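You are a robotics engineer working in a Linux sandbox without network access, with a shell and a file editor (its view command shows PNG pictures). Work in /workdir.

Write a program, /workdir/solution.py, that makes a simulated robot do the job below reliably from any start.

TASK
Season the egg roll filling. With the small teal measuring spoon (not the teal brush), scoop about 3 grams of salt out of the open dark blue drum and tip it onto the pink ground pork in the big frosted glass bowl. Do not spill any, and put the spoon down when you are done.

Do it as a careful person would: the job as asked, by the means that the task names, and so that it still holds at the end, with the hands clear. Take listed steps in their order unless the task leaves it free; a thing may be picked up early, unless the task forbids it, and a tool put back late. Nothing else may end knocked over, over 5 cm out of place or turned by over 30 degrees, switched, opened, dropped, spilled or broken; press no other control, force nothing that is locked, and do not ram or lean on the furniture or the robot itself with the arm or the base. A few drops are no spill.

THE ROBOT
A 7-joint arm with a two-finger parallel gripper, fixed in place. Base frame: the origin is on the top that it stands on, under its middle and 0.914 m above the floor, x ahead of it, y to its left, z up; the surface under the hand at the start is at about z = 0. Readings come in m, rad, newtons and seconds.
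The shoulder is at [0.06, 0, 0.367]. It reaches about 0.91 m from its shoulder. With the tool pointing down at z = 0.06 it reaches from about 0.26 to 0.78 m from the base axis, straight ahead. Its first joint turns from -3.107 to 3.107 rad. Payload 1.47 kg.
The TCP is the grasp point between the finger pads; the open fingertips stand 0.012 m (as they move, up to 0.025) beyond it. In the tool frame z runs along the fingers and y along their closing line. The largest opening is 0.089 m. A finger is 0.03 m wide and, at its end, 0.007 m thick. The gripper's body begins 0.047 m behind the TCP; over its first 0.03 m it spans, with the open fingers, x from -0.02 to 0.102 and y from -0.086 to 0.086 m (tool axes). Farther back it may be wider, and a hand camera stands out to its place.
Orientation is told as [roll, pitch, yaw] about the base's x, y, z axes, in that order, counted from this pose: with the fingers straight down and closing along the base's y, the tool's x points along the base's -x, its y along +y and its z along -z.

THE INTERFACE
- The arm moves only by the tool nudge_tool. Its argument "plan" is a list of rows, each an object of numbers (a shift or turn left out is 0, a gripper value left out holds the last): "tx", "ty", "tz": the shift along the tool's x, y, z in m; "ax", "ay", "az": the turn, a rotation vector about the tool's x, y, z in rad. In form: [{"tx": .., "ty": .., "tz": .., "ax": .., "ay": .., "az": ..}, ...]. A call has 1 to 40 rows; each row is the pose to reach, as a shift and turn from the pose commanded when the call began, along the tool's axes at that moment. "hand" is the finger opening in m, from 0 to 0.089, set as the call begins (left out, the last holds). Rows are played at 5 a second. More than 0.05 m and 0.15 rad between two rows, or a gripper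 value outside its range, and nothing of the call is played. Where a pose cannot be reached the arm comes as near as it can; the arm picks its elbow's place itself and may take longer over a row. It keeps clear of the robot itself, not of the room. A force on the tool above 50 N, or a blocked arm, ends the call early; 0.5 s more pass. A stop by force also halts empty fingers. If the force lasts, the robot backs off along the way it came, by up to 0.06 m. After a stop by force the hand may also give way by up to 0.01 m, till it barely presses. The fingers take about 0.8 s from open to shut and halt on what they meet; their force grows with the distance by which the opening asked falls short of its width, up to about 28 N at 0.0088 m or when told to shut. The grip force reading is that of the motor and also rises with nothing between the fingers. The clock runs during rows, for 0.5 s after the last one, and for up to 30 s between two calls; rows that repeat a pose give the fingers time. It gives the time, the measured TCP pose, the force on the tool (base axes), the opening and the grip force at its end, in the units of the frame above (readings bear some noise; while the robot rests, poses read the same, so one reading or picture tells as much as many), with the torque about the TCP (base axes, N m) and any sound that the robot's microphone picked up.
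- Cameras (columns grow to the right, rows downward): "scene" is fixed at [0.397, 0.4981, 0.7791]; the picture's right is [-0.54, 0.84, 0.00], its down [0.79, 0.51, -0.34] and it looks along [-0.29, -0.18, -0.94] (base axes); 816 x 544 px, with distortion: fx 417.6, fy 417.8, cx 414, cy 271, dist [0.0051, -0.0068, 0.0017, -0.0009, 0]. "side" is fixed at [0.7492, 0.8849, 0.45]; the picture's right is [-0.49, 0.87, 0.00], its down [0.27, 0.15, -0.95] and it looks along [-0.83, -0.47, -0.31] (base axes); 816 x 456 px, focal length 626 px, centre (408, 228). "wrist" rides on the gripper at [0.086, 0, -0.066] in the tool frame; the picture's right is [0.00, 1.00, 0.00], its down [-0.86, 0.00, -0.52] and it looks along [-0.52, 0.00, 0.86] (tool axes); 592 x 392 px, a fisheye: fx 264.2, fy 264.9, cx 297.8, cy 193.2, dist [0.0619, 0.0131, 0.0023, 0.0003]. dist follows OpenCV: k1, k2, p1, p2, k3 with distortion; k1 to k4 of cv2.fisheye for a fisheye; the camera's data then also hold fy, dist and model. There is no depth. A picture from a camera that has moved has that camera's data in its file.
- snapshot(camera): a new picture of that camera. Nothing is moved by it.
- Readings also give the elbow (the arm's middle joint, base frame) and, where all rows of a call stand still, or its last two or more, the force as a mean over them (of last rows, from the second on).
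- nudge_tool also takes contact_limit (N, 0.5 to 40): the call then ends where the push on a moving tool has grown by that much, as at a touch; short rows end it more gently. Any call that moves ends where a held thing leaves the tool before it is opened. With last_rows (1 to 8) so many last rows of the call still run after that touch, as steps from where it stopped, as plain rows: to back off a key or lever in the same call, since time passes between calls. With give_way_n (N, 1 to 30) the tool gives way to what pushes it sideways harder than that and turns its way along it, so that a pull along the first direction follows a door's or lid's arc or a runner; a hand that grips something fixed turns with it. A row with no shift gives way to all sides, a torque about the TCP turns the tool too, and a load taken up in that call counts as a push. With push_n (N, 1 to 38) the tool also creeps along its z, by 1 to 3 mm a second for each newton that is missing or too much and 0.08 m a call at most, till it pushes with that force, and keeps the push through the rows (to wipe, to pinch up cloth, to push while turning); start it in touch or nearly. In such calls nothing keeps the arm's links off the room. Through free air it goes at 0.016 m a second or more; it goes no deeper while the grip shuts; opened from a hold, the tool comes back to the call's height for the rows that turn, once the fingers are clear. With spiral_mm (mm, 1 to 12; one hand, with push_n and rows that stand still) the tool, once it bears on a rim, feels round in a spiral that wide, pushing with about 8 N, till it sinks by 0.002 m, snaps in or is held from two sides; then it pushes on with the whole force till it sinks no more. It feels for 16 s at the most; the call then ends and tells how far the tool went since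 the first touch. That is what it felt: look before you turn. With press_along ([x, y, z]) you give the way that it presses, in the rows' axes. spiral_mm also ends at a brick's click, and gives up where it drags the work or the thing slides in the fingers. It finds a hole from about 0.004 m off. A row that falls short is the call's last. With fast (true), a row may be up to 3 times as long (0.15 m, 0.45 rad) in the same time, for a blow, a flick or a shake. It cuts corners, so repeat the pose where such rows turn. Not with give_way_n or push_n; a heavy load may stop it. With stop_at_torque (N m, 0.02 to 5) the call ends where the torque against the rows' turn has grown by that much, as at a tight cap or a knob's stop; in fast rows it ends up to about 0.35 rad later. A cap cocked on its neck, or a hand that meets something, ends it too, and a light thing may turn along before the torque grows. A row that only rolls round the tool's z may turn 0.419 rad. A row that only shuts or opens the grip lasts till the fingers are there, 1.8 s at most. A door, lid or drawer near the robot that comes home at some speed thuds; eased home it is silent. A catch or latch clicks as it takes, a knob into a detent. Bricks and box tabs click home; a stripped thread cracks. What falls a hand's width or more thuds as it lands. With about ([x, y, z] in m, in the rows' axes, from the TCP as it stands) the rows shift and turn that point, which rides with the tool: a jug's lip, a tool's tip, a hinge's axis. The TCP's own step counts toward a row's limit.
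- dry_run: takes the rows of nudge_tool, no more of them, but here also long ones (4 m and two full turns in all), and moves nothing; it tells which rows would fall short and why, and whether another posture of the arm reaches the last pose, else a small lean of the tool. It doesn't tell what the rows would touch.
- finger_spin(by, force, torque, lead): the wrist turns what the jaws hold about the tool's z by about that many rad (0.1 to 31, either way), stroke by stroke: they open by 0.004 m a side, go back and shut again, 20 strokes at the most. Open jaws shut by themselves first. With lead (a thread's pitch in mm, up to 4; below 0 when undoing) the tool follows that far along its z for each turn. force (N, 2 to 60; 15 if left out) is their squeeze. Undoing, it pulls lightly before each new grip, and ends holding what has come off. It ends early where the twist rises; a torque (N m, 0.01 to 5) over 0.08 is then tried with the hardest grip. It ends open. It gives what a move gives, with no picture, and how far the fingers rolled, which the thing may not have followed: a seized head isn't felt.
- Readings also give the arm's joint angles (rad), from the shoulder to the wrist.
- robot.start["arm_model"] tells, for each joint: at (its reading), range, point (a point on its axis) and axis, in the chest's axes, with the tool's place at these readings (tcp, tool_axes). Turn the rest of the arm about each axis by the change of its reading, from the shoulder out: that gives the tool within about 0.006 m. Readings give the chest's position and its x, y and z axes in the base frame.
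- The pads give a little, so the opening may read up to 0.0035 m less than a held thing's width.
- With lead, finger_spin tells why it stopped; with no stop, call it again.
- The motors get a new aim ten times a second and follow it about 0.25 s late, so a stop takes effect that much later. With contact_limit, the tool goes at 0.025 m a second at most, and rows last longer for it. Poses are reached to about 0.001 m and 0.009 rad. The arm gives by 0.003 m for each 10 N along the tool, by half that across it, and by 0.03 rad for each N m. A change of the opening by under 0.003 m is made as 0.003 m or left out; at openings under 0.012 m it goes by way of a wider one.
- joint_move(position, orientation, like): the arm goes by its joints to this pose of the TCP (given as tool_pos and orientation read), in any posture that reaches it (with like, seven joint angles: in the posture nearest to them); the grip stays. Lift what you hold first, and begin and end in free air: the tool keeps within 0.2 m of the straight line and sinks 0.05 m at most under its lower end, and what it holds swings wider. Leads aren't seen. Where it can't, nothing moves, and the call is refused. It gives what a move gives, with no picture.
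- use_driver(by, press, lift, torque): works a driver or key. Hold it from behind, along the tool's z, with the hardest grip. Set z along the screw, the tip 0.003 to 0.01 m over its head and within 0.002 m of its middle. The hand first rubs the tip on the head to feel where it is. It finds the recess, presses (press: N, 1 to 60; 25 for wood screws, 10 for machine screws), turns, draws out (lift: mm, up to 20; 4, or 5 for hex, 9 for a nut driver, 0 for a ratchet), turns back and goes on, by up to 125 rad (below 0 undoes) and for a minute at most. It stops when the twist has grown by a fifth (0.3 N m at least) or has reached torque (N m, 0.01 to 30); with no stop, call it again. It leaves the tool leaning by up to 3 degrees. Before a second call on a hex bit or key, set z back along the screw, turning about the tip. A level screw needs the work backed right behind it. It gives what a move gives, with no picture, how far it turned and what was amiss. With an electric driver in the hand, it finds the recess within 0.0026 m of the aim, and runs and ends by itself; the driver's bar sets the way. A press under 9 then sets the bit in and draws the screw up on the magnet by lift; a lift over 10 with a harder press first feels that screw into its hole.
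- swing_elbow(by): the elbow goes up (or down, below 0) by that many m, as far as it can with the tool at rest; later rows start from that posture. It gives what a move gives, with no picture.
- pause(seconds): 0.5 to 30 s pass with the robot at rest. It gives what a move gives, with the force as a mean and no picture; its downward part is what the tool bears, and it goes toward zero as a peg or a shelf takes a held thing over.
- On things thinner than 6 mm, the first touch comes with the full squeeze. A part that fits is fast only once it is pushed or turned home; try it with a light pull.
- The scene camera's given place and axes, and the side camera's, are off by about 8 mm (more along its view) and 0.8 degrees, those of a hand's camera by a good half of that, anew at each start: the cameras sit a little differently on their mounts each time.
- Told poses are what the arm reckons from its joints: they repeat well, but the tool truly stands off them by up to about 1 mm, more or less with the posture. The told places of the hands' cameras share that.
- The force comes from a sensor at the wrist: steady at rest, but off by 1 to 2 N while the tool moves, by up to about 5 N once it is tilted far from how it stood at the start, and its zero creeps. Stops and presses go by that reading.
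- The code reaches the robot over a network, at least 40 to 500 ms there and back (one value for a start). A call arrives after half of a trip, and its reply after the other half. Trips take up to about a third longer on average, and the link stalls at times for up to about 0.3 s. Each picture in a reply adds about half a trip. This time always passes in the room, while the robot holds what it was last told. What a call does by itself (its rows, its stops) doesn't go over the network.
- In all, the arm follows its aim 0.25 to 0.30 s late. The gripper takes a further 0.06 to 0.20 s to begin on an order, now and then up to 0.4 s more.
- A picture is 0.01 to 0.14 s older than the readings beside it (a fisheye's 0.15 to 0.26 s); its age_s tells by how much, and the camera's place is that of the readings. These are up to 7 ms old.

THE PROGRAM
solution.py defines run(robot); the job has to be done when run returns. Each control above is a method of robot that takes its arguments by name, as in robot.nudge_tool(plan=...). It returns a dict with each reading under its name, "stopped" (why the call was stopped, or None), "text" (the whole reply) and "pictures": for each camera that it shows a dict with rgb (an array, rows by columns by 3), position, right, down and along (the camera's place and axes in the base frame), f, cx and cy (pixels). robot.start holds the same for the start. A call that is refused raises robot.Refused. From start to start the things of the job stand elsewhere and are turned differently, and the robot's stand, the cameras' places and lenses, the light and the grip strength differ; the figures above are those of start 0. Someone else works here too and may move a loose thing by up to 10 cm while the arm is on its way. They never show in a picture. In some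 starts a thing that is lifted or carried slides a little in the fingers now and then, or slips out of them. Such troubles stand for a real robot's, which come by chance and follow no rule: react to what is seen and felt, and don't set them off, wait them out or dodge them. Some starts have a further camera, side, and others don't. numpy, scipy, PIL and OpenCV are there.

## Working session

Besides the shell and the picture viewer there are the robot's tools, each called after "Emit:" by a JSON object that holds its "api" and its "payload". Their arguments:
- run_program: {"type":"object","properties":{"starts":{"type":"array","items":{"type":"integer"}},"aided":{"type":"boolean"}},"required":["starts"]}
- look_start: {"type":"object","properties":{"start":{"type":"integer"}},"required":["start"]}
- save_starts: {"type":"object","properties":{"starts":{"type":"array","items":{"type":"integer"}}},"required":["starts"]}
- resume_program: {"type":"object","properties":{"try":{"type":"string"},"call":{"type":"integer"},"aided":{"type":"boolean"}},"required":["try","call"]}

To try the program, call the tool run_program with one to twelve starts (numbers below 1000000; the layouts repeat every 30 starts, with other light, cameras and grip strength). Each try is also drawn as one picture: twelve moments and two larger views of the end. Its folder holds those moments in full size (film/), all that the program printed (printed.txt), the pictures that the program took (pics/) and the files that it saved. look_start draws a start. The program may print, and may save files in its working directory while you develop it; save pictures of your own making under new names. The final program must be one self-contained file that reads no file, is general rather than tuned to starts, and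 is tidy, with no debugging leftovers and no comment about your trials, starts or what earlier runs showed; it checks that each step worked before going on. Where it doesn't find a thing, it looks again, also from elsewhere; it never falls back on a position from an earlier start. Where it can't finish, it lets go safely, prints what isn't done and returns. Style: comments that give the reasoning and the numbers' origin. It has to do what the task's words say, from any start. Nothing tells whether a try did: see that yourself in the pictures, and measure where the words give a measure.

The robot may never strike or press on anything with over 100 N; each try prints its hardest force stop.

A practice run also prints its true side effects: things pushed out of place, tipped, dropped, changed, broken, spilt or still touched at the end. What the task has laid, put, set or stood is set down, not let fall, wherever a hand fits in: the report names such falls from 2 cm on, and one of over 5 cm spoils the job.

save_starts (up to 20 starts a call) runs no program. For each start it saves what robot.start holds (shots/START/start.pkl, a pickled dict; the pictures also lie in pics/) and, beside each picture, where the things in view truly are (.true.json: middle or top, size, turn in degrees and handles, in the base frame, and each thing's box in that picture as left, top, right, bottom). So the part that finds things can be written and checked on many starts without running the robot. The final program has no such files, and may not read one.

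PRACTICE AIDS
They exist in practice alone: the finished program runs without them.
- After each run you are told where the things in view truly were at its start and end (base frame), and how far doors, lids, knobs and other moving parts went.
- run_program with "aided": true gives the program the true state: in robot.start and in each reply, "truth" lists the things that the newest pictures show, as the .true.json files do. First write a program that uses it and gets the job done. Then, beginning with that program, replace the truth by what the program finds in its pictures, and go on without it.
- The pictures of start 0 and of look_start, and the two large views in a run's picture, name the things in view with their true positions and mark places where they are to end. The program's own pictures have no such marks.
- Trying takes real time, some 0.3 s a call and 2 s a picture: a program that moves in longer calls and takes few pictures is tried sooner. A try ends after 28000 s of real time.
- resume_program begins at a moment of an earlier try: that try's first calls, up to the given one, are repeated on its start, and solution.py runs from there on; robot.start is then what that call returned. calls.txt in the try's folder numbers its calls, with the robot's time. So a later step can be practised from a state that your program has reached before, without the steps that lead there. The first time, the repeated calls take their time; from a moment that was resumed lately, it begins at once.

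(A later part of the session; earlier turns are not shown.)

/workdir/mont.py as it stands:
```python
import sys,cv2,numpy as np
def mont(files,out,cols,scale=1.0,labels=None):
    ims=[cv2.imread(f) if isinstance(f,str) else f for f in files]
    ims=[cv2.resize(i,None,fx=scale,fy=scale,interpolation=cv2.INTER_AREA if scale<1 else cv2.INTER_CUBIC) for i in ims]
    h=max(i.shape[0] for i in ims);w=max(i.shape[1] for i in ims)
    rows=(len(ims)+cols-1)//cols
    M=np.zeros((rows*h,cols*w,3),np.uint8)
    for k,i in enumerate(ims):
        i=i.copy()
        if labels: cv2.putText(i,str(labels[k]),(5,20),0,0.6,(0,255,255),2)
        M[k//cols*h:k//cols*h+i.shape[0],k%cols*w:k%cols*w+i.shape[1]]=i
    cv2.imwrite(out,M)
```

View /workdir/v/a.png

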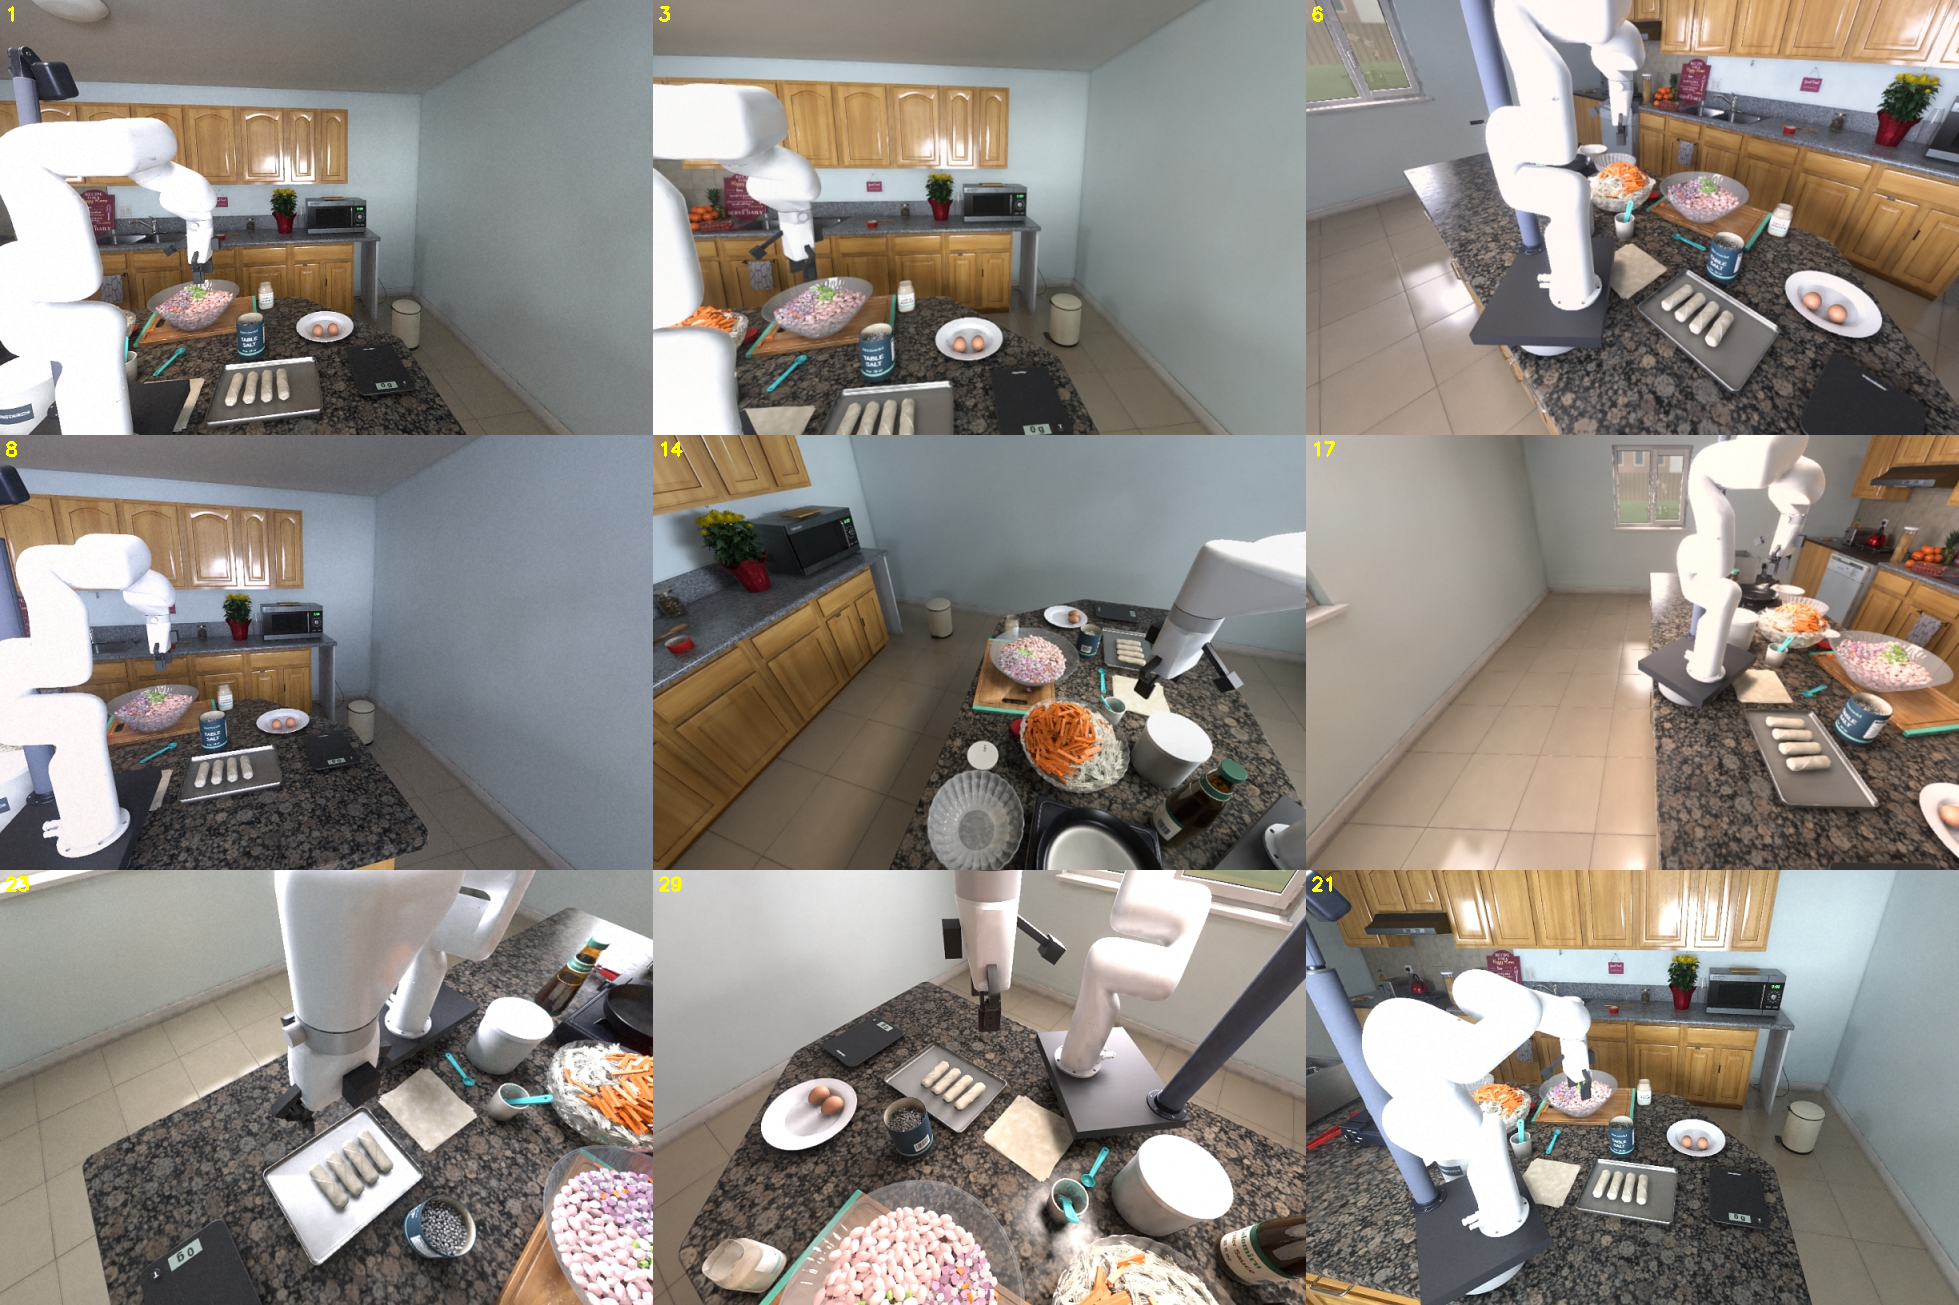

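View /workdir/v/b.png

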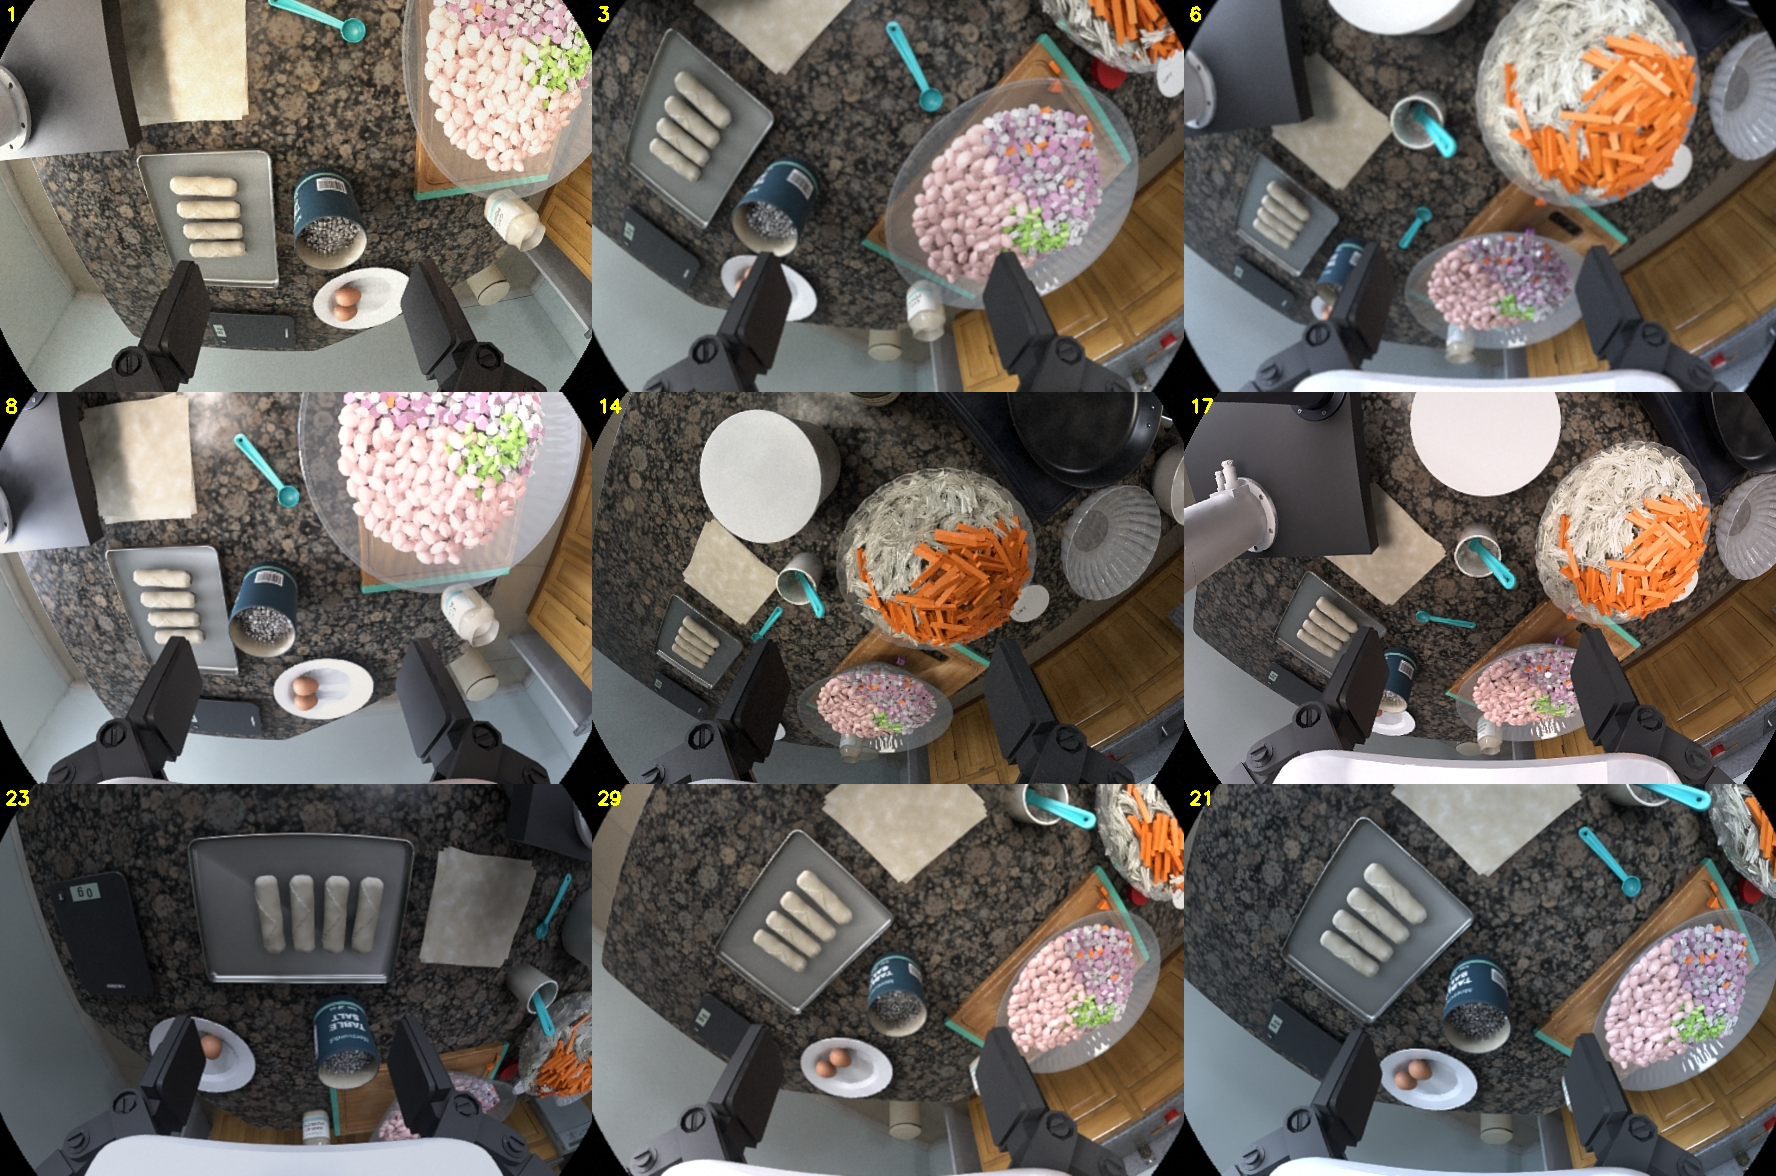

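View /workdir/v/c.png

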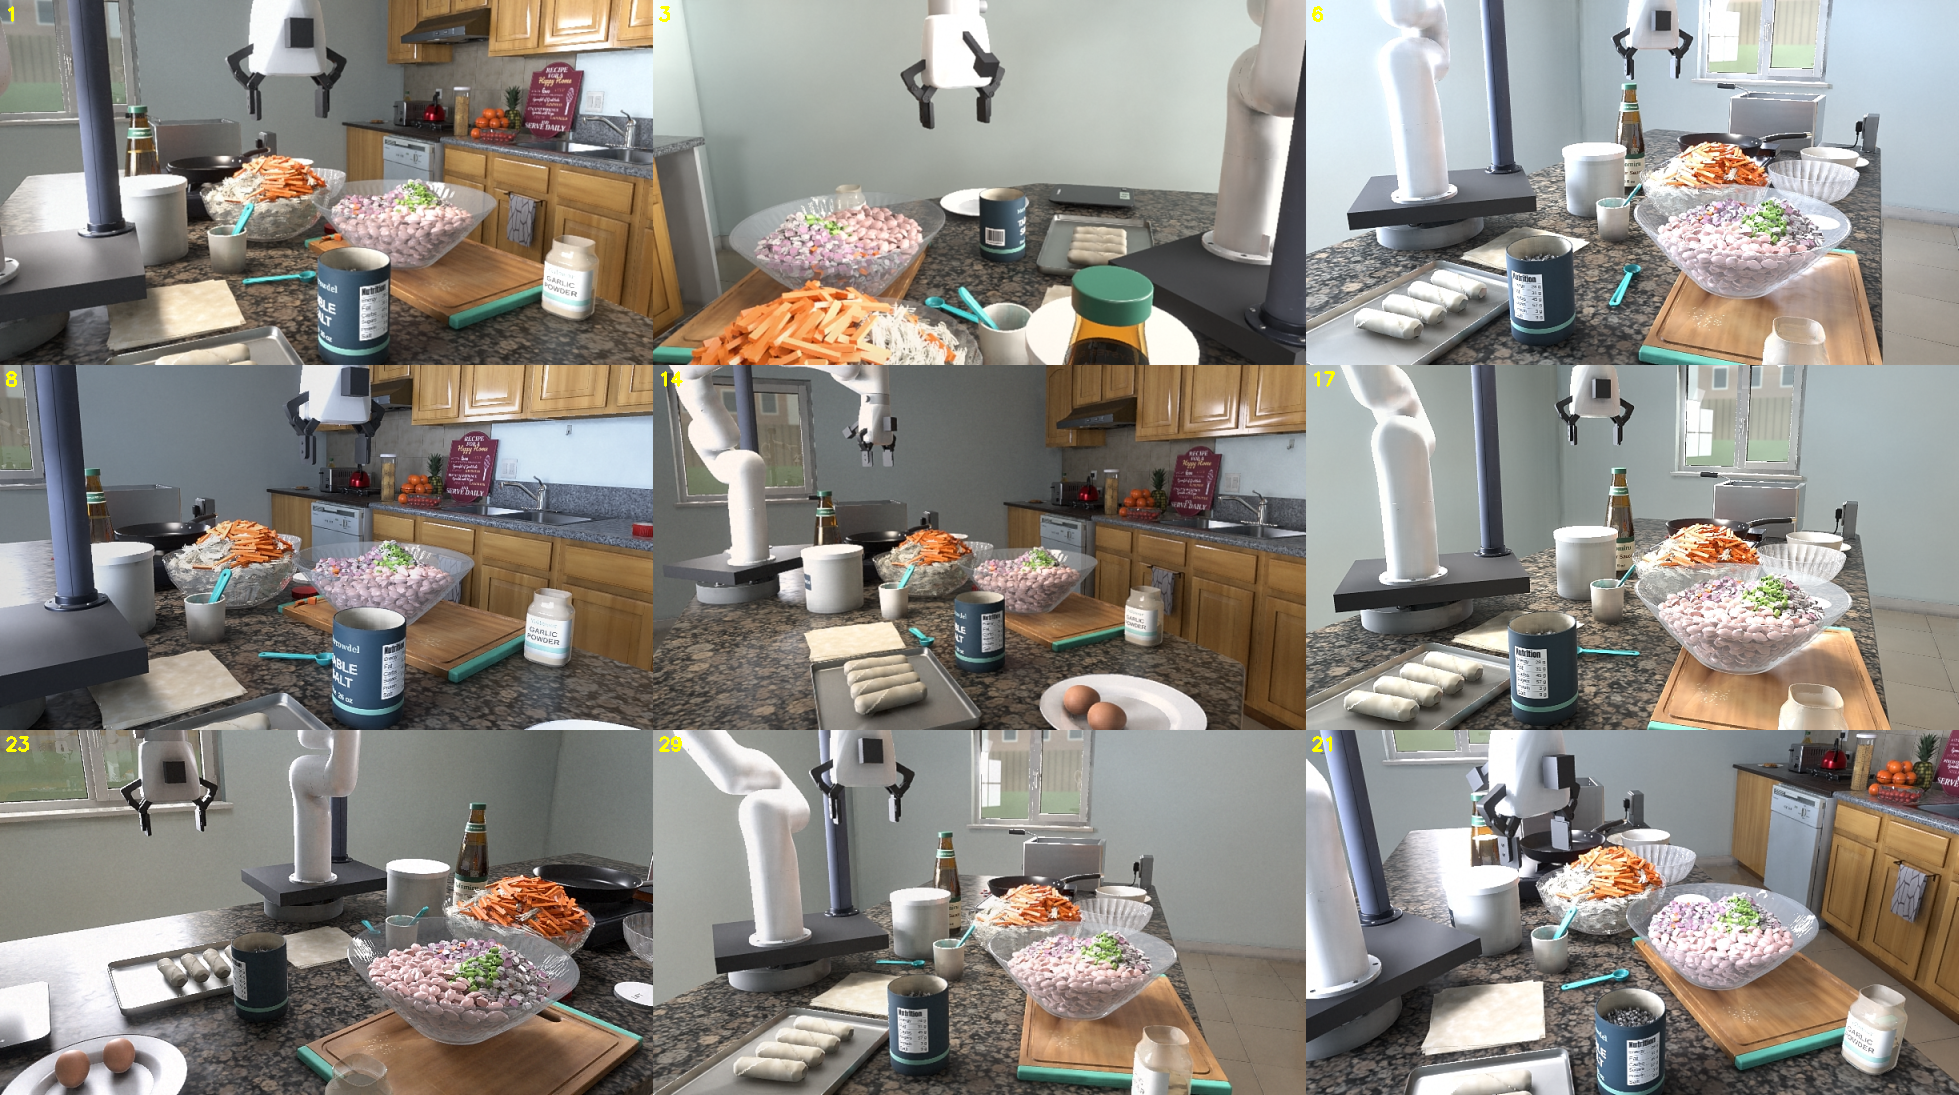

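```bash
cd /workdir; cat > base.py <<'E'
import numpy as np, cv2, pickle
from scipy.spatial.transform import Rotation as Rot, Slerp
R0=np.diag([-1.,1.,-1.])
def rot_of(r): return Rot.from_euler('xyz',r['orientation']).as_matrix()@R0
def ori_of(R): return Rot.from_matrix(R@R0.T).as_euler('xyz')
def toolR(az,tilt=0.,roll=0.):
    """tool x along azimuth az; tilt>0: fingers point forward along az"""
    d=np.array([np.cos(az),np.sin(az),0]);up=np.array([0,0,1.])
    x=d*np.cos(tilt)+up*np.sin(tilt); z=d*np.sin(tilt)-up*np.cos(tilt)
    return Rot.from_rotvec(d*roll).as_matrix()@np.column_stack([x,np.cross(z,x),z])
class Arm:
    def __init__(s,robot):
        s.r=robot; s.last=robot.start; s.log=[]
    @property
    def p(s): return np.array(s.last['tool_pos'],float)
    @property
    def R(s): return rot_of(s.last)
    def path(s,poses,step=0.04,astep=0.12,**kw):
        dense=[];p0,Ra=s.p,s.R
        for p,R in poses:
            p=np.array(p,float)
            rv=Rot.from_matrix(Ra.T@R).as_rotvec()
            n=max(1,int(np.ceil(max(np.linalg.norm(p-p0)/step,np.linalg.norm(rv)/astep))))
            for i in range(1,n+1): dense.append((p0+(p-p0)*i/n,Ra@Rot.from_rotvec(rv*i/n).as_matrix()))
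            p0,Ra=p,R
        while dense:
            ch,dense=dense[:40],dense[40:]
            P,Q=s.p,s.R;rows=[]
            for p,R in ch:
                t=Q.T@(p-P);a=Rot.from_matrix(Q.T@R).as_rotvec()
                rows.append(dict(tx=t[0],ty=t[1],tz=t[2],ax=a[0],ay=a[1],az=a[2]))
            rows=[{k:float(v) for k,v in r.items()} for r in rows]
            s.last=s.r.nudge_tool(plan=rows,**kw)
            if s.last['stopped']: print('STOP',s.last['stopped']);break
        return s.last
    def go(s,p,R=None,**kw): return s.path([(p,s.R if R is None else R)],**kw)
    def hand(s,w,n=3):
        s.last=s.r.nudge_tool(plan=[{'tx':0.}]*n,hand=w); return s.last
    def snap(s,cam='wrist',tag=None):
        r=s.r.snapshot(camera=cam); pic=r['pictures'][cam]
        s.log.append((tag,cam,pic,{k:v for k,v in s.last.items() if k!='pictures'},r.get('truth')))
        return pic
    def save(s): pickle.dump(s.log,open('log.pkl','wb'))
def truth(r,name):
    t=r['truth']
    if isinstance(t,dict): t=t['things']
    for x in t:
        if x['name']==name: return x
E
cat > e1.py <<'E'
def run(robot):
    a=Arm(robot)
    print(robot.start['truth'])
    sp=truth(robot.start,'teal measuring spoon');dr=truth(robot.start,'salt drum');bw=truth(robot.start,'frosted glass bowl')
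    D=np.array(dr['centre']);S=np.array(sp['centre'])
    print(robot.dry_run(plan=[{'tx':0.1},{'tx':-1.0}]))
    R=toolR(np.pi)
    r=a.go([D[0]+0.07,D[1],0.20],R); print(r['text'], r.keys(), r['pictures'].keys())
    a.snap(tag='drum')
    r=robot.snapshot(camera='wrist'); print(r['text'], r.keys())
    a.go([D[0]+0.04,D[1],0.18],R); a.snap(tag='drum')
    a.go([D[0]+0.10,D[1],0.18],R); a.snap(tag='drum')
    a.go([D[0]+0.07,D[1]-0.03,0.18],R); a.snap(tag='drum')
    a.go([D[0]+0.07,D[1]+0.03,0.18],R); a.snap(tag='drum'); a.snap('side');a.snap('scene')
    a.go([0.1,0.42,0.25],R); a.snap(tag='sp')
    a.go([0.08,0.42,0.10],R); a.snap(tag='sp')
    a.go([0.08,0.42,0.05],R); a.snap(tag='sp')
    a.hand(0.02);a.snap(tag='sp');a.snap('side');print(a.last['text'])
    a.go([0.08,0.42,0.3],R)
    a.go([0.08,0.66,0.3],R); a.snap(tag='bowl')
    for i in range(4): print(robot.pause(seconds=2)['text'])
    a.save()
E
cat base.py e1.py > solution.py
```

```text
(no output)
```

Emit:
{"api": "run_program", "payload": {"starts": [0], "aided": true}}

```text
start 0: the program ran to its end; ended at 36 s after 30 calls; force stops 0; side effects: none; picture: runs/003_start0/film.png
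truly, at the start (base frame, m): teal measuring spoon middle [0.027, 0.458, 0.003], turned 39.0 degrees; salt drum middle [0.26, 0.46, 0.064], turned 0.0 degrees; frosted glass bowl middle [0.02, 0.676, 0.078], turned 0.0 degrees; egg roll middle [0.237, 0.27, 0.018], turned 87.0 degrees; egg roll middle [0.282, 0.27, 0.018], turned 90.0 degrees; egg roll wrapper middle [0.041, 0.26, 0.005], its own corners [[-0.057, 0.177, 0.003], [0.12, 0.161, 0.005], [0.136, 0.339, 0.005], [-0.041, 0.355, 0.004]], 100% lying open; egg roll wrapper middle [0.043, 0.255, 0.004], its own corners [[-0.04, 0.158, 0.004], [0.137, 0.17, 0.004], [0.126, 0.348, 0.004], [-0.052, 0.336, 0.004]], 100% lying open; egg roll wrapper middle [0.044, 0.259, 0.002], its own corners [[-0.043, 0.165, 0.002], [0.135, 0.171, 0.001], [0.13, 0.349, 0.002], [-0.048, 0.343, 0.002]], 100% lying open; egg roll wrapper middle [0.038, 0.258, 0.003], its own corners [[-0.056, 0.172, 0.002], [0.121, 0.162, 0.002], [0.132, 0.34, 0.003], [-0.046, 0.35, 0.002]], 100% lying open; egg roll middle [0.327, 0.27, 0.018], turned 93.0 degrees; teal pastry brush middle [-0.112, 0.391, 0.062], turned 109.0 degrees; steel tray middle [0.33, 0.27, 0.009], turned 0.0 degrees; brush cup middle [-0.105, 0.375, 0.038], turned 0.0 degrees; egg roll middle [0.372, 0.27, 0.018], turned 96.0 degrees; cornstarch lid middle [-0.245, 0.247, 0.148], turned 0.0 degrees
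truly, at the end (base frame, m): teal measuring spoon middle [0.027, 0.458, 0.003], turned 39.0 degrees; salt drum middle [0.26, 0.46, 0.064], turned 0.0 degrees; frosted glass bowl middle [0.02, 0.676, 0.078], turned 0.0 degrees; cutting board middle [0.028, 0.734, 0.008], turned 8.0 degrees; garlic powder jar middle [0.285, 0.815, 0.056], turned 15.0 degrees; teal pastry brush middle [-0.112, 0.391, 0.062], turned 109.0 degrees; garlic powder lid middle [-0.24, 0.665, 0.008], turned 0.0 degrees; brush cup middle [-0.105, 0.375, 0.038], turned 0.0 degrees
.0001, 0.3671]
chest axes: [[1.0, 0.0, 0.0], [0.0, 1.0, 0.0], [0.0, 0.0, 1.0]] dict_keys(['stopped', 'text', 't', 'tool_pos', 'orientation', 'contact_force', 'ft_torque', 'finger_gap', 'grasp_force', 'joint angles', 'elbow', "joints allow a turn about the tool's z of", 'chest position', 'chest axes', 'truth', 'pictures']) dict_keys([])
taken dict_keys(['stopped', 'text', 'taken', 'truth', 'pictures'])
t: 18.2
tool_pos: [0.0804, 0.4199, 0.0496]
orientation: [0.0, 0.004, -0.002]
contact_force: [0.5, -0.4, 0.1]
mean force: [0.47, -0.33, 0.02]
ft_torque: [0.06, 0.06, 0.01]
finger_gap: 0.02
grasp_force: 0.1
joint angles: [1.389, 0.466, 0.105, 2.405, -0.166, 0.276, -1.497]
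elbow: [0.087, 0.177, 0.6051]
joints allow a turn about the tool's z of: [2.618, -2.269]
chest position: [0.0001, 0.0001, 0.3671]
chest axes: [[1.0, 0.0, 0.0], [0.0, 1.0, 0.0], [0.0, 0.0, 1.0]]
t: 27.3
tool_pos: [0.0813, 0.6602, 0.3003]
orientation: [0.0, -0.002, -0.002]
contact_force: [0.4, -0.5, -0.1]
mean force: [0.39, -0.35, -0.14]
ft_torque: [0.07, 0.06, -0.01]
finger_gap: 0.02
grasp_force: 0.1
joint angles: [1.429, 0.731, 0.188, 1.082, -0.131, 1.34, -1.539]
elbow: [0.083, 0.2329, 0.551]
chest position: [0.0001, 0.0001, 0.3671]
chest axes: [[1.0, 0.0, 0.0], [0.0, 1.0, 0.0], [0.0, 0.0, 1.0]]
t: 30.1
tool_pos: [0.0813, 0.6602, 0.3003]
orientation: [0.0, -0.002, -0.002]
contact_force: [0.4, -0.4, 0.0]
mean force: [0.41, -0.35, -0.12]
ft_torque: [0.06, 0.06, 0.0]
finger_gap: 0.02
grasp_force: 0.2
joint angles: [1.429, 0.731, 0.188, 1.082, -0.131, 1.34, -1.539]
elbow: [0.083, 0.2329, 0.551]
chest position: [0.0001, 0.0001, 0.3671]
chest axes: [[1.0, 0.0, 0.0], [0.0, 1.0, 0.0], [0.0, 0.0, 1.0]]
t: 32.8
tool_pos: [0.0813, 0.6602, 0.3003]
orientation: [0.0, -0.002, -0.002]
contact_force: [0.4, -0.4, -0.1]
mean force: [0.43, -0.38, -0.14]
ft_torque: [0.06, 0.06, 0.0]
finger_gap: 0.02
grasp_force: 0.1
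joint angles: [1.429, 0.731, 0.188, 1.082, -0.131, 1.34, -1.539]
elbow: [0.083, 0.2329, 0.551]
chest position: [0.0001, 0.0001, 0.3671]
chest axes: [[1.0, 0.0, 0.0], [0.0, 1.0, 0.0], [0.0, 0.0, 1.0]]
t: 35.6
tool_pos: [0.0813, 0.6602, 0.3003]
orientation: [0.0, -0.002, -0.002]
contact_force: [0.3, -0.4, -0.1]
mean force: [0.41, -0.37, -0.15]
ft_torque: [0.06, 0.04, 0.01]
finger_gap: 0.02
grasp_force: 0.1
joint angles: [1.429, 0.731, 0.188, 1.082, -0.131, 1.34, -1.539]
elbow: [0.083, 0.2329, 0.551]
chest position: [0.0001, 0.0001, 0.3671]
chest axes: [[1.0, 0.0, 0.0], [0.0, 1.0, 0.0], [0.0, 0.0, 1.0]]
```

```bash
cd /workdir; ls runs/003_start0 runs/003_start0/pics | head -60; head -c 1500 runs/003_start0/printed.txt; echo; grep -n -A3 "stopped'" runs/003_start0/printed.txt | cut -c1-900 | head; cat runs/003_start0/calls.txt | cut -c1-150 | head -8
python3 -c "
from mont import *
import pickle
L=pickle.load(open('runs/003_start0/log.pkl','rb'))
for i,l in enumerate(L): print(i,l[0],l[1],l[2]['position'])
mont([L[i][2]['rgb'][...,::-1] for i in (0,1,9,10,12,8)],'v/a.png',3,1.1)
"
```

```text
runs/003_start0:
calls.txt
film
film.png
log.pkl
pics
printed.txt
solution.py

runs/003_start0/pics:
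000_scene.json
000_scene.png
000_side.json
000_side.png
000_wrist.json
000_wrist.png
003_wrist.json
003_wrist.png
004_wrist.json
004_wrist.png
006_wrist.json
006_wrist.png
009_wrist.json
009_wrist.png
011_wrist.json
011_wrist.png
013_wrist.json
013_wrist.png
014_side.json
014_side.png
015_scene.json
015_scene.png
017_wrist.json
017_wrist.png
019_wrist.json
019_wrist.png
022_wrist.json
022_wrist.png
024_wrist.json
024_wrist.png
025_side.json
025_side.png
029_wrist.json
029_wrist.png
[{'name': 'teal measuring spoon', 'centre': [0.027, 0.458, 0.003], 'size': [0.13, 0.031, 0.014], 'yaw': 39.0, 'tilt': 5, 'foot_top_z': [-0.01, 0.016], 'handles': [[0.044, 0.471, 0.005]]}, {'name': 'salt drum', 'centre': [0.26, 0.46, 0.064], 'size': [0.092, 0.092, 0.128], 'yaw': 0.0, 'tilt': 0, 'foot_top_z': [0.0, 0.128]}, {'name': 'frosted glass bowl', 'centre': [0.02, 0.676, 0.078], 'size': [0.338, 0.333, 0.125], 'yaw': 0.0, 'tilt': 0, 'foot_top_z': [0.016, 0.141]}, {'name': 'egg roll', 'centre': [0.237, 0.27, 0.018], 'size': [0.11, 0.032, 0.028], 'yaw': 87.0, 'tilt': 8, 'foot_top_z': [0.001, 0.034]}, {'name': 'egg roll', 'centre': [0.282, 0.27, 0.018], 'size': [0.11, 0.032, 0.028], 'yaw': 90.0, 'tilt': 8, 'foot_top_z': [0.001, 0.034]}, {'name': 'egg roll wrapper', 'centre': [0.041, 0.26, 0.005], 'corners': [[-0.041, 0.355, 0.004], [-0.057, 0.177, 0.003], [0.12, 0.161, 0.005], [0.136, 0.339, 0.005]], 'top_z': 0.007, 'own_corners': [[-0.057, 0.177, 0.003], [0.12, 0.161, 0.005], [0.136, 0.339, 0.005], [-0.041, 0.355, 0.004]], 'lies_open': 1.0}, {'name': 'egg roll wrapper', 'centre': [0.043, 0.255, 0.004], 'corners': [[0.126, 0.348, 0.004], [-0.052, 0.336, 0.004], [-0.04, 0.158, 0.004], [0.137, 0.17, 0.004]], 'top_z': 0.005, 'own_corners': [[-0.04, 0.158, 0.004], [0.137, 0.17, 0.004], [0.126, 0.348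, 0.004], [-0.052, 0.336, 0.004]], 'lies_open': 1.0}, {'name': 'egg roll wrapper', 'centre': [0.044, 0.259, 0.002], 'corners': [[0.13, 0.349, 0.002], [-0.048, 0.343, 0.002], [-0.043, 
2:{'stopped': None, 'text': 'would fall short: row 2 (row 2: the arm is stretched; short by 0.491 m and 0.0 rad; no clear posture reaches the last pose from here)', 'would fall short': 'row 2 (row 2: the arm is stretched; short by 0.491 m and 0.0 rad; no clear posture reaches the last pose from here)', 'truth': [{'name': 'teal measuring spoon', 'centre': [0.027, 0.458, 0.003], 'size': [0.13, 0.031, 0.014], 'yaw': 39.0, 'tilt': 5, 'foot_top_z': [-0.01, 0.016], 'handles': [[0.044, 0.471, 0.005]]}, {'name': 'salt drum', 'centre': [0.26, 0.46, 0.064], 'size': [0.092, 0.092, 0.128], 'yaw': 0.0, 'tilt': 0, 'foot_top_z': [0.0, 0.128]}, {'name': 'frosted glass bowl', 'centre': [0.02, 0.676, 0.078], 'size': [0.338, 0.333, 0.125], 'yaw': 0.0, 'tilt': 0, 'foot_top_z': [0.016, 0.141]}, {'name': 'egg roll', 'centre': [0.237, 0.27, 0.018], 'size': [0.11, 0.032, 0.028], 'yaw': 87.0, 'tilt': 8, 'foot_to
3-t: 2.4
4-tool_pos: [0.3305, 0.4608, 0.2002]
5-orientation: [-0.002, 0.002, 0.002]
--
14:chest axes: [[1.0, 0.0, 0.0], [0.0, 1.0, 0.0], [0.0, 0.0, 1.0]] dict_keys(['stopped', 'text', 't', 'tool_pos', 'orientation', 'contact_force', 'ft_torque', 'finger_gap', 'grasp_force', 'joint angles', 'elbow', "joints allow a turn about the tool's z of", 'chest position', 'chest axes', 'truth', 'pictures']) dict_keys([])
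15:taken dict_keys(['stopped', 'text', 'taken', 'truth', 'pictures'])
16-t: 18.2
17-tool_pos: [0.0804, 0.4199, 0.0496]
18-orientation: [0.0, 0.004, -0.002]
1 0.2 s dry_run
2 2.4 s nudge_tool
3 2.6 s snapshot
4 3.0 s snapshot
5 4.1 s nudge_tool
6 4.3 s snapshot
7 5.7 s nudge_tool
8 5.9 s snapshot
0 drum wrist [0.2453 0.4619 0.2673]
1 drum wrist [0.2144 0.4608 0.2468]
2 drum wrist [0.2747 0.4613 0.2469]
3 drum wrist [0.2459 0.4319 0.2469]
4 drum wrist [0.2449 0.4918 0.2467]
5 None side [0.7492 0.8849 0.45  ]
6 None scene [0.397  0.4981 0.7791]
7 sp wrist [0.0162 0.4206 0.3191]
8 sp wrist [-0.0053  0.4223  0.1673]
9 sp wrist [-0.0044  0.4213  0.1171]
10 sp wrist [-0.0043  0.4214  0.117 ]
11 None side [0.7492 0.8849 0.45  ]
12 bowl wrist [-0.0036  0.6617  0.3674]
```

View /workdir/v/a.png

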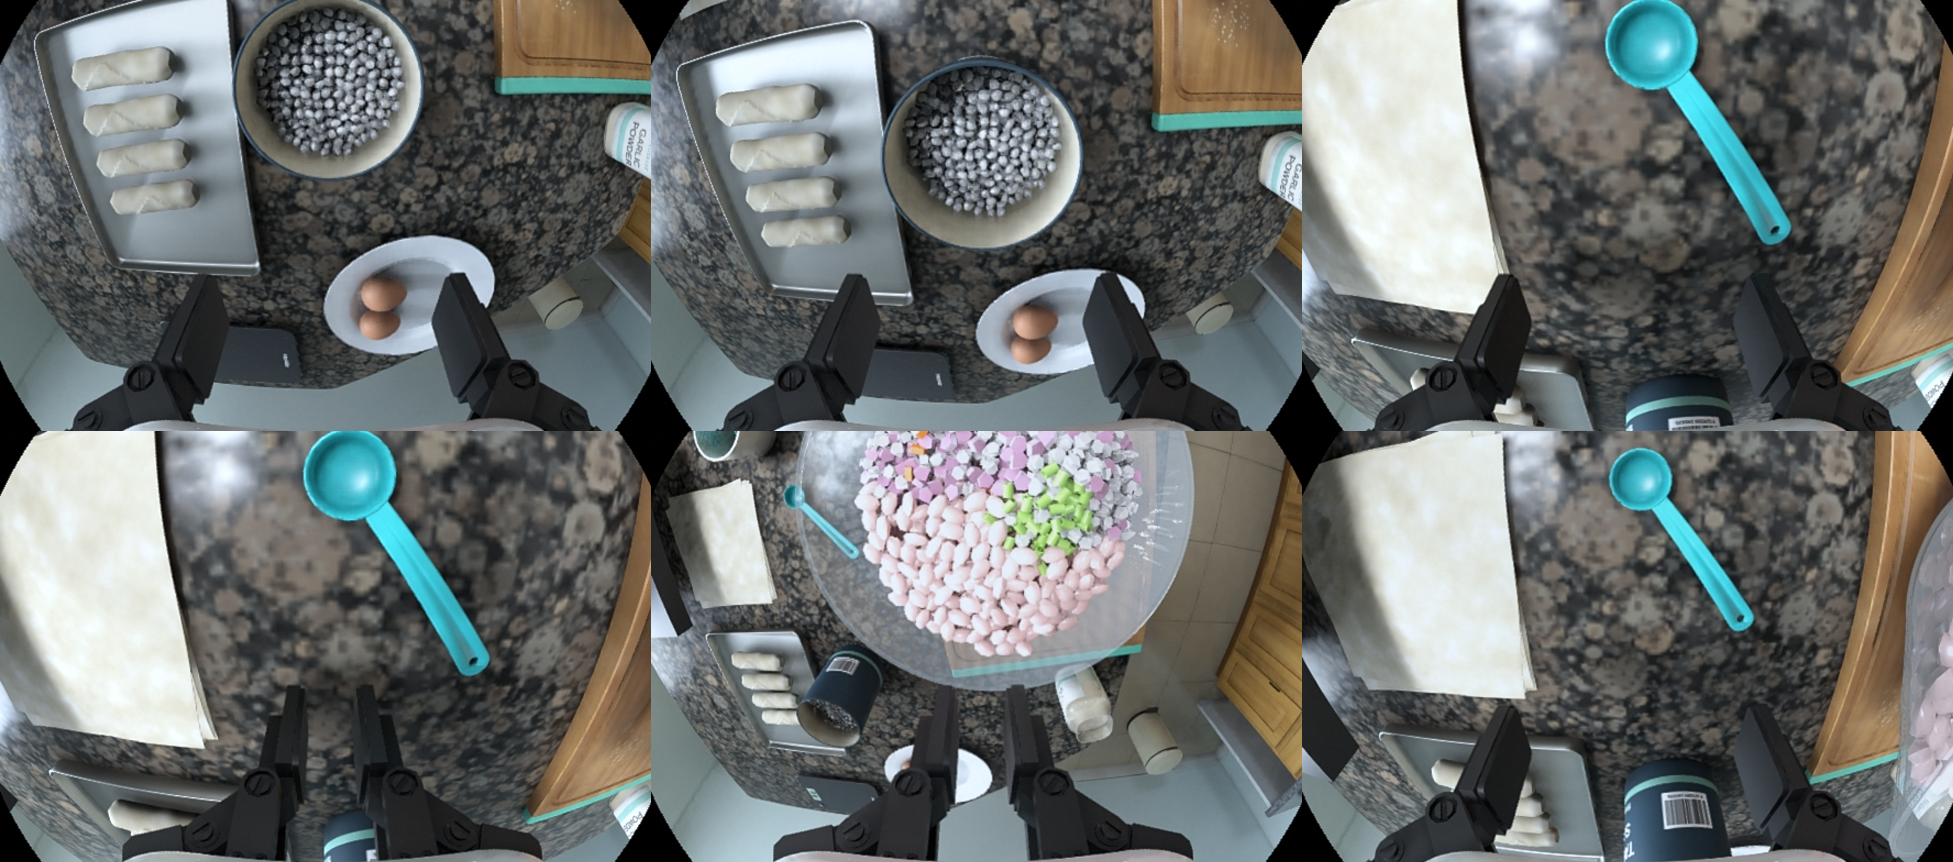

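```bash
cd /workdir; cat > cam.py <<'E'
import numpy as np, cv2
class Cam:
    def __init__(s,pic):
        s.rgb=np.ascontiguousarray(pic['rgb']); s.p=np.array(pic['position'],float)
        A=np.column_stack([pic['right'],pic['down'],pic['along']]).astype(float)
        u,_,vt=np.linalg.svd(A); s.R=u@vt
        s.fx=pic['f'];s.fy=pic.get('fy',pic['f']);s.cx=pic['cx'];s.cy=pic['cy']
        s.k=np.array(pic.get('dist',[0]*5),float); s.fish=pic.get('model')=='fisheye'
    def project(s,P):
        c=(np.asarray(P,float)-s.p)@s.R; x,y,z=c[...,0],c[...,1],c[...,2]; k=s.k
        if s.fish:
            r=np.hypot(x,y)+1e-12; t=np.arctan2(r,z); t2=t*t
            g=t*(1+t2*(k[0]+t2*(k[1]+t2*(k[2]+t2*k[3]))))/r; a,b=x*g,y*g
        else:
            z=np.maximum(z,1e-3);x=x/z;y=y/z;r2=x*x+y*y;g=1+r2*(k[0]+r2*(k[1]+r2*k[4]))
            a=x*g+2*k[2]*x*y+k[3]*(r2+2*x*x);b=y*g+k[2]*(r2+2*y*y)+2*k[3]*x*y
        return np.stack([s.fx*a+s.cx,s.fy*b+s.cy],-1)
    def rays(s,uv):
        uv=np.asarray(uv,float);a=(uv[...,0]-s.cx)/s.fx;b=(uv[...,1]-s.cy)/s.fy;k=s.k
        if s.fish:
            r=np.hypot(a,b)+1e-12;t=r.copy()
            for _ in range(12):
                t2=t*t;t=r/(1+t2*(k[0]+t2*(k[1]+t2*(k[2]+t2*k[3]))))
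            c=np.stack([a/r*np.sin(t),b/r*np.sin(t),np.cos(t)],-1)
        else:
            x,y=a.copy(),b.copy()
            for _ in range(6):
                r2=x*x+y*y;g=1+r2*(k[0]+r2*(k[1]+r2*k[4]))
                x,y=(a-2*k[2]*x*y-k[3]*(r2+2*x*x))/g,(b-k[2]*(r2+2*y*y)-2*k[3]*x*y)/g
            c=np.stack([x,y,np.ones_like(x)],-1);c/=np.linalg.norm(c,axis=-1,keepdims=True)
        return c@s.R.T
    def on_plane(s,uv,z):
        d=s.rays(uv);return s.p+d*((z-s.p[2])/d[...,2])[...,None]
    def sample(s,P,img=None):
        uv=s.project(P).astype(np.float32)
        return cv2.remap(s.rgb if img is None else img,uv[...,0],uv[...,1],cv2.INTER_LINEAR)
def grid(c,half,res,z,ang=0):
    a=np.arange(-half,half+1e-9,res);U,V=np.meshgrid(a,-a)
    return np.stack([c[0]+U*np.cos(ang)-V*np.sin(ang),c[1]+U*np.sin(ang)+V*np.cos(ang),np.full_like(U,z)],-1)
E
python3 -c "
from mont import *
from cam import *
import pickle
L=pickle.load(open('runs/003_start0/log.pkl','rb'))
C=[Cam(l[2]) for l in L]
for z in np.arange(0.08,0.115,0.003):
    G=grid((0.26,0.46),0.025,0.0005,z)
    I=[C[i].sample(G).mean(-1) for i in range(5)]
    print(round(z,3),[round(np.corrcoef(I[a].ravel(),I[b].ravel())[0,1],2) for a,b in((0,1),(1,2),(3,4))])
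ims=[C[1].sample(grid((0.26,0.46),0.06,0.0002,0.099))[...,::-1],C[9].sample(grid((0.027,0.458),0.075,0.00025,0.009,np.radians(39)))[...,::-1],cv2.resize(L[11][2]['rgb'][150:400,230:480,::-1],(601,601),interpolation=cv2.INTER_CUBIC)]
mont(ims,'v/a.png',3,1)
"
```

```text
0.08 [np.float64(0.22), np.float64(0.27), np.float64(0.26)]
0.083 [np.float64(0.32), np.float64(0.19), np.float64(0.15)]
0.086 [np.float64(0.48), np.float64(0.2), np.float64(0.08)]
0.089 [np.float64(0.66), np.float64(0.31), np.float64(0.2)]
0.092 [np.float64(0.8), np.float64(0.47), np.float64(0.5)]
0.095 [np.float64(0.84), np.float64(0.5), np.float64(0.75)]
0.098 [np.float64(0.74), np.float64(0.35), np.float64(0.64)]
0.101 [np.float64(0.57), np.float64(0.19), np.float64(0.34)]
0.104 [np.float64(0.38), np.float64(0.17), np.float64(0.15)]
0.107 [np.float64(0.26), np.float64(0.24), np.float64(0.19)]
0.11 [np.float64(0.22), np.float64(0.23), np.float64(0.3)]
0.113 [np.float64(0.26), np.float64(0.13), np.float64(0.24)]
```

View /workdir/v/a.png

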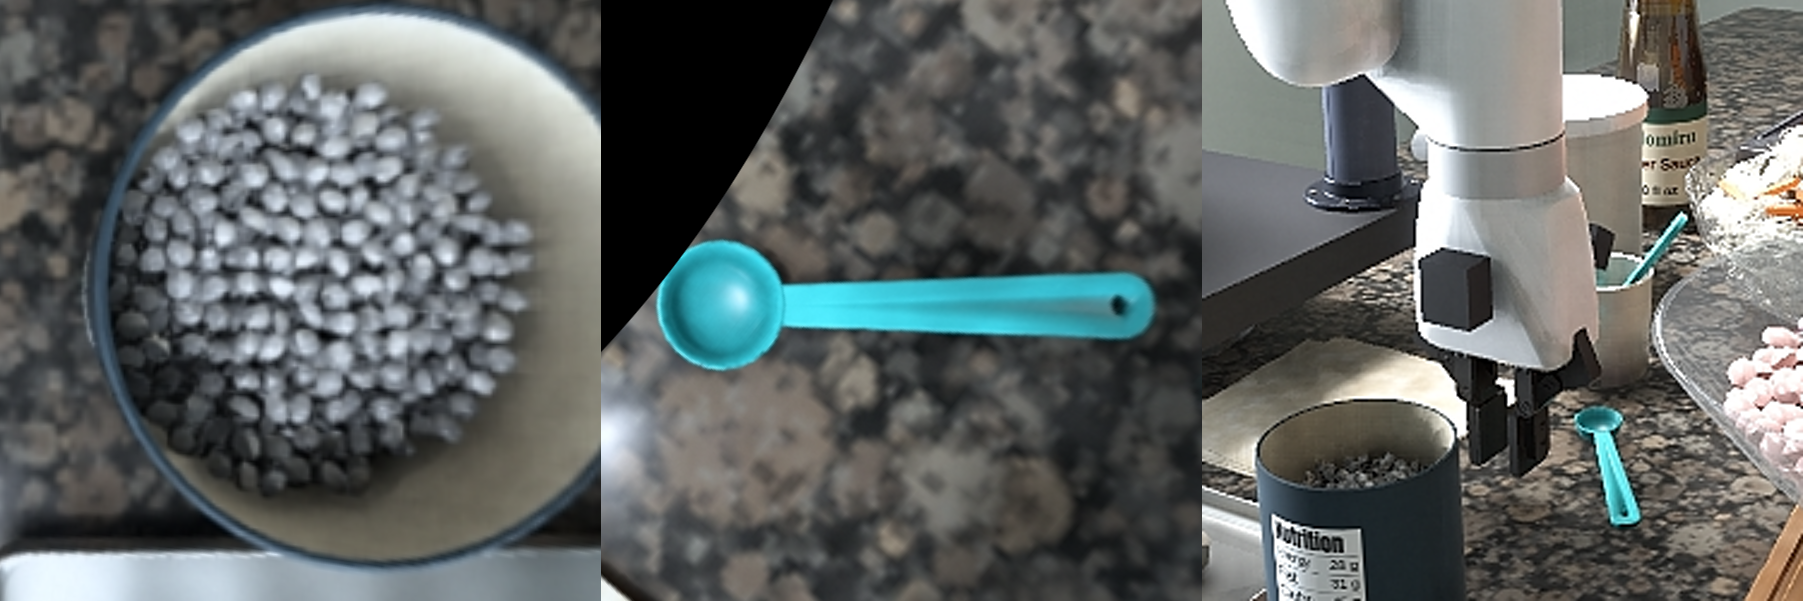

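```bash
cd /workdir; cat > e2.py <<'E'
def run(robot):
    a=Arm(robot)
    c=robot.start['pictures']['side']['position']
    P=np.array([0.36,0.58,0.24])
    az=np.arctan2(c[1]-P[1],c[0]-P[0])
    a.go([0.3,0.5,0.34],toolR(np.pi))
    a.go(P,toolR(az+np.pi/2)); a.hand(0.03);a.snap('side');a.snap('scene')
    a.go(P,toolR(az)); a.snap('side')
    a.hand(0.089,6);a.snap('side')
    a.go([0.3,0.25,0.3],toolR(np.radians(40)));a.snap()
    a.go([0.0,0.33,0.3],toolR(np.radians(20)));a.snap()
    a.go([0.33,-0.05,0.3],toolR(np.radians(0)));a.snap();a.snap('side');a.snap('scene')
    a.save()
E
cat base.py e2.py > solution.py
```

```text
(no output)
```

Emit:
{"api": "run_program", "payload": {"starts": [0]}}

```text
start 0: the program ran to its end; ended at 25 s after 17 calls; force stops 0; side effects: none; picture: runs/004_start0/film.png
truly, at the start (base frame, m): teal measuring spoon middle [0.027, 0.458, 0.003], turned 39.0 degrees; salt drum middle [0.26, 0.46, 0.064], turned 0.0 degrees; frosted glass bowl middle [0.02, 0.676, 0.078], turned 0.0 degrees; egg roll middle [0.237, 0.27, 0.018], turned 87.0 degrees; egg roll middle [0.282, 0.27, 0.018], turned 90.0 degrees; egg roll wrapper middle [0.041, 0.26, 0.005], its own corners [[-0.057, 0.177, 0.003], [0.12, 0.161, 0.005], [0.136, 0.339, 0.005], [-0.041, 0.355, 0.004]], 100% lying open; egg roll wrapper middle [0.043, 0.255, 0.004], its own corners [[-0.04, 0.158, 0.004], [0.137, 0.17, 0.004], [0.126, 0.348, 0.004], [-0.052, 0.336, 0.004]], 100% lying open; egg roll wrapper middle [0.044, 0.259, 0.002], its own corners [[-0.043, 0.165, 0.002], [0.135, 0.171, 0.001], [0.13, 0.349, 0.002], [-0.048, 0.343, 0.002]], 100% lying open; egg roll wrapper middle [0.038, 0.258, 0.003], its own corners [[-0.056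, 0.172, 0.002], [0.121, 0.162, 0.002], [0.132, 0.34, 0.003], [-0.046, 0.35, 0.002]], 100% lying open; egg roll middle [0.327, 0.27, 0.018], turned 93.0 degrees; teal pastry brush middle [-0.112, 0.391, 0.062], turned 109.0 degrees; steel tray middle [0.33, 0.27, 0.009], turned 0.0 degrees; brush cup middle [-0.105, 0.375, 0.038], turned 0.0 degrees; egg roll middle [0.372, 0.27, 0.018], turned 96.0 degrees; cornstarch lid middle [-0.245, 0.247, 0.148], turned 0.0 degrees
truly, at the end (base frame, m): teal measuring spoon middle [0.027, 0.458, 0.003], turned 39.0 degrees; salt drum middle [0.26, 0.46, 0.064], turned 0.0 degrees; frosted glass bowl middle [0.02, 0.676, 0.078], turned 0.0 degrees; egg roll middle [0.327, 0.27, 0.018], turned 93.0 degrees; egg roll middle [0.372, 0.27, 0.018], turned 96.0 degrees; egg roll middle [0.282, 0.27, 0.018], turned 90.0 degrees; steel tray middle [0.33, 0.27, 0.009], turned 0.0 degrees; egg roll middle [0.237, 0.27, 0.018], turned 87.0 degrees
```

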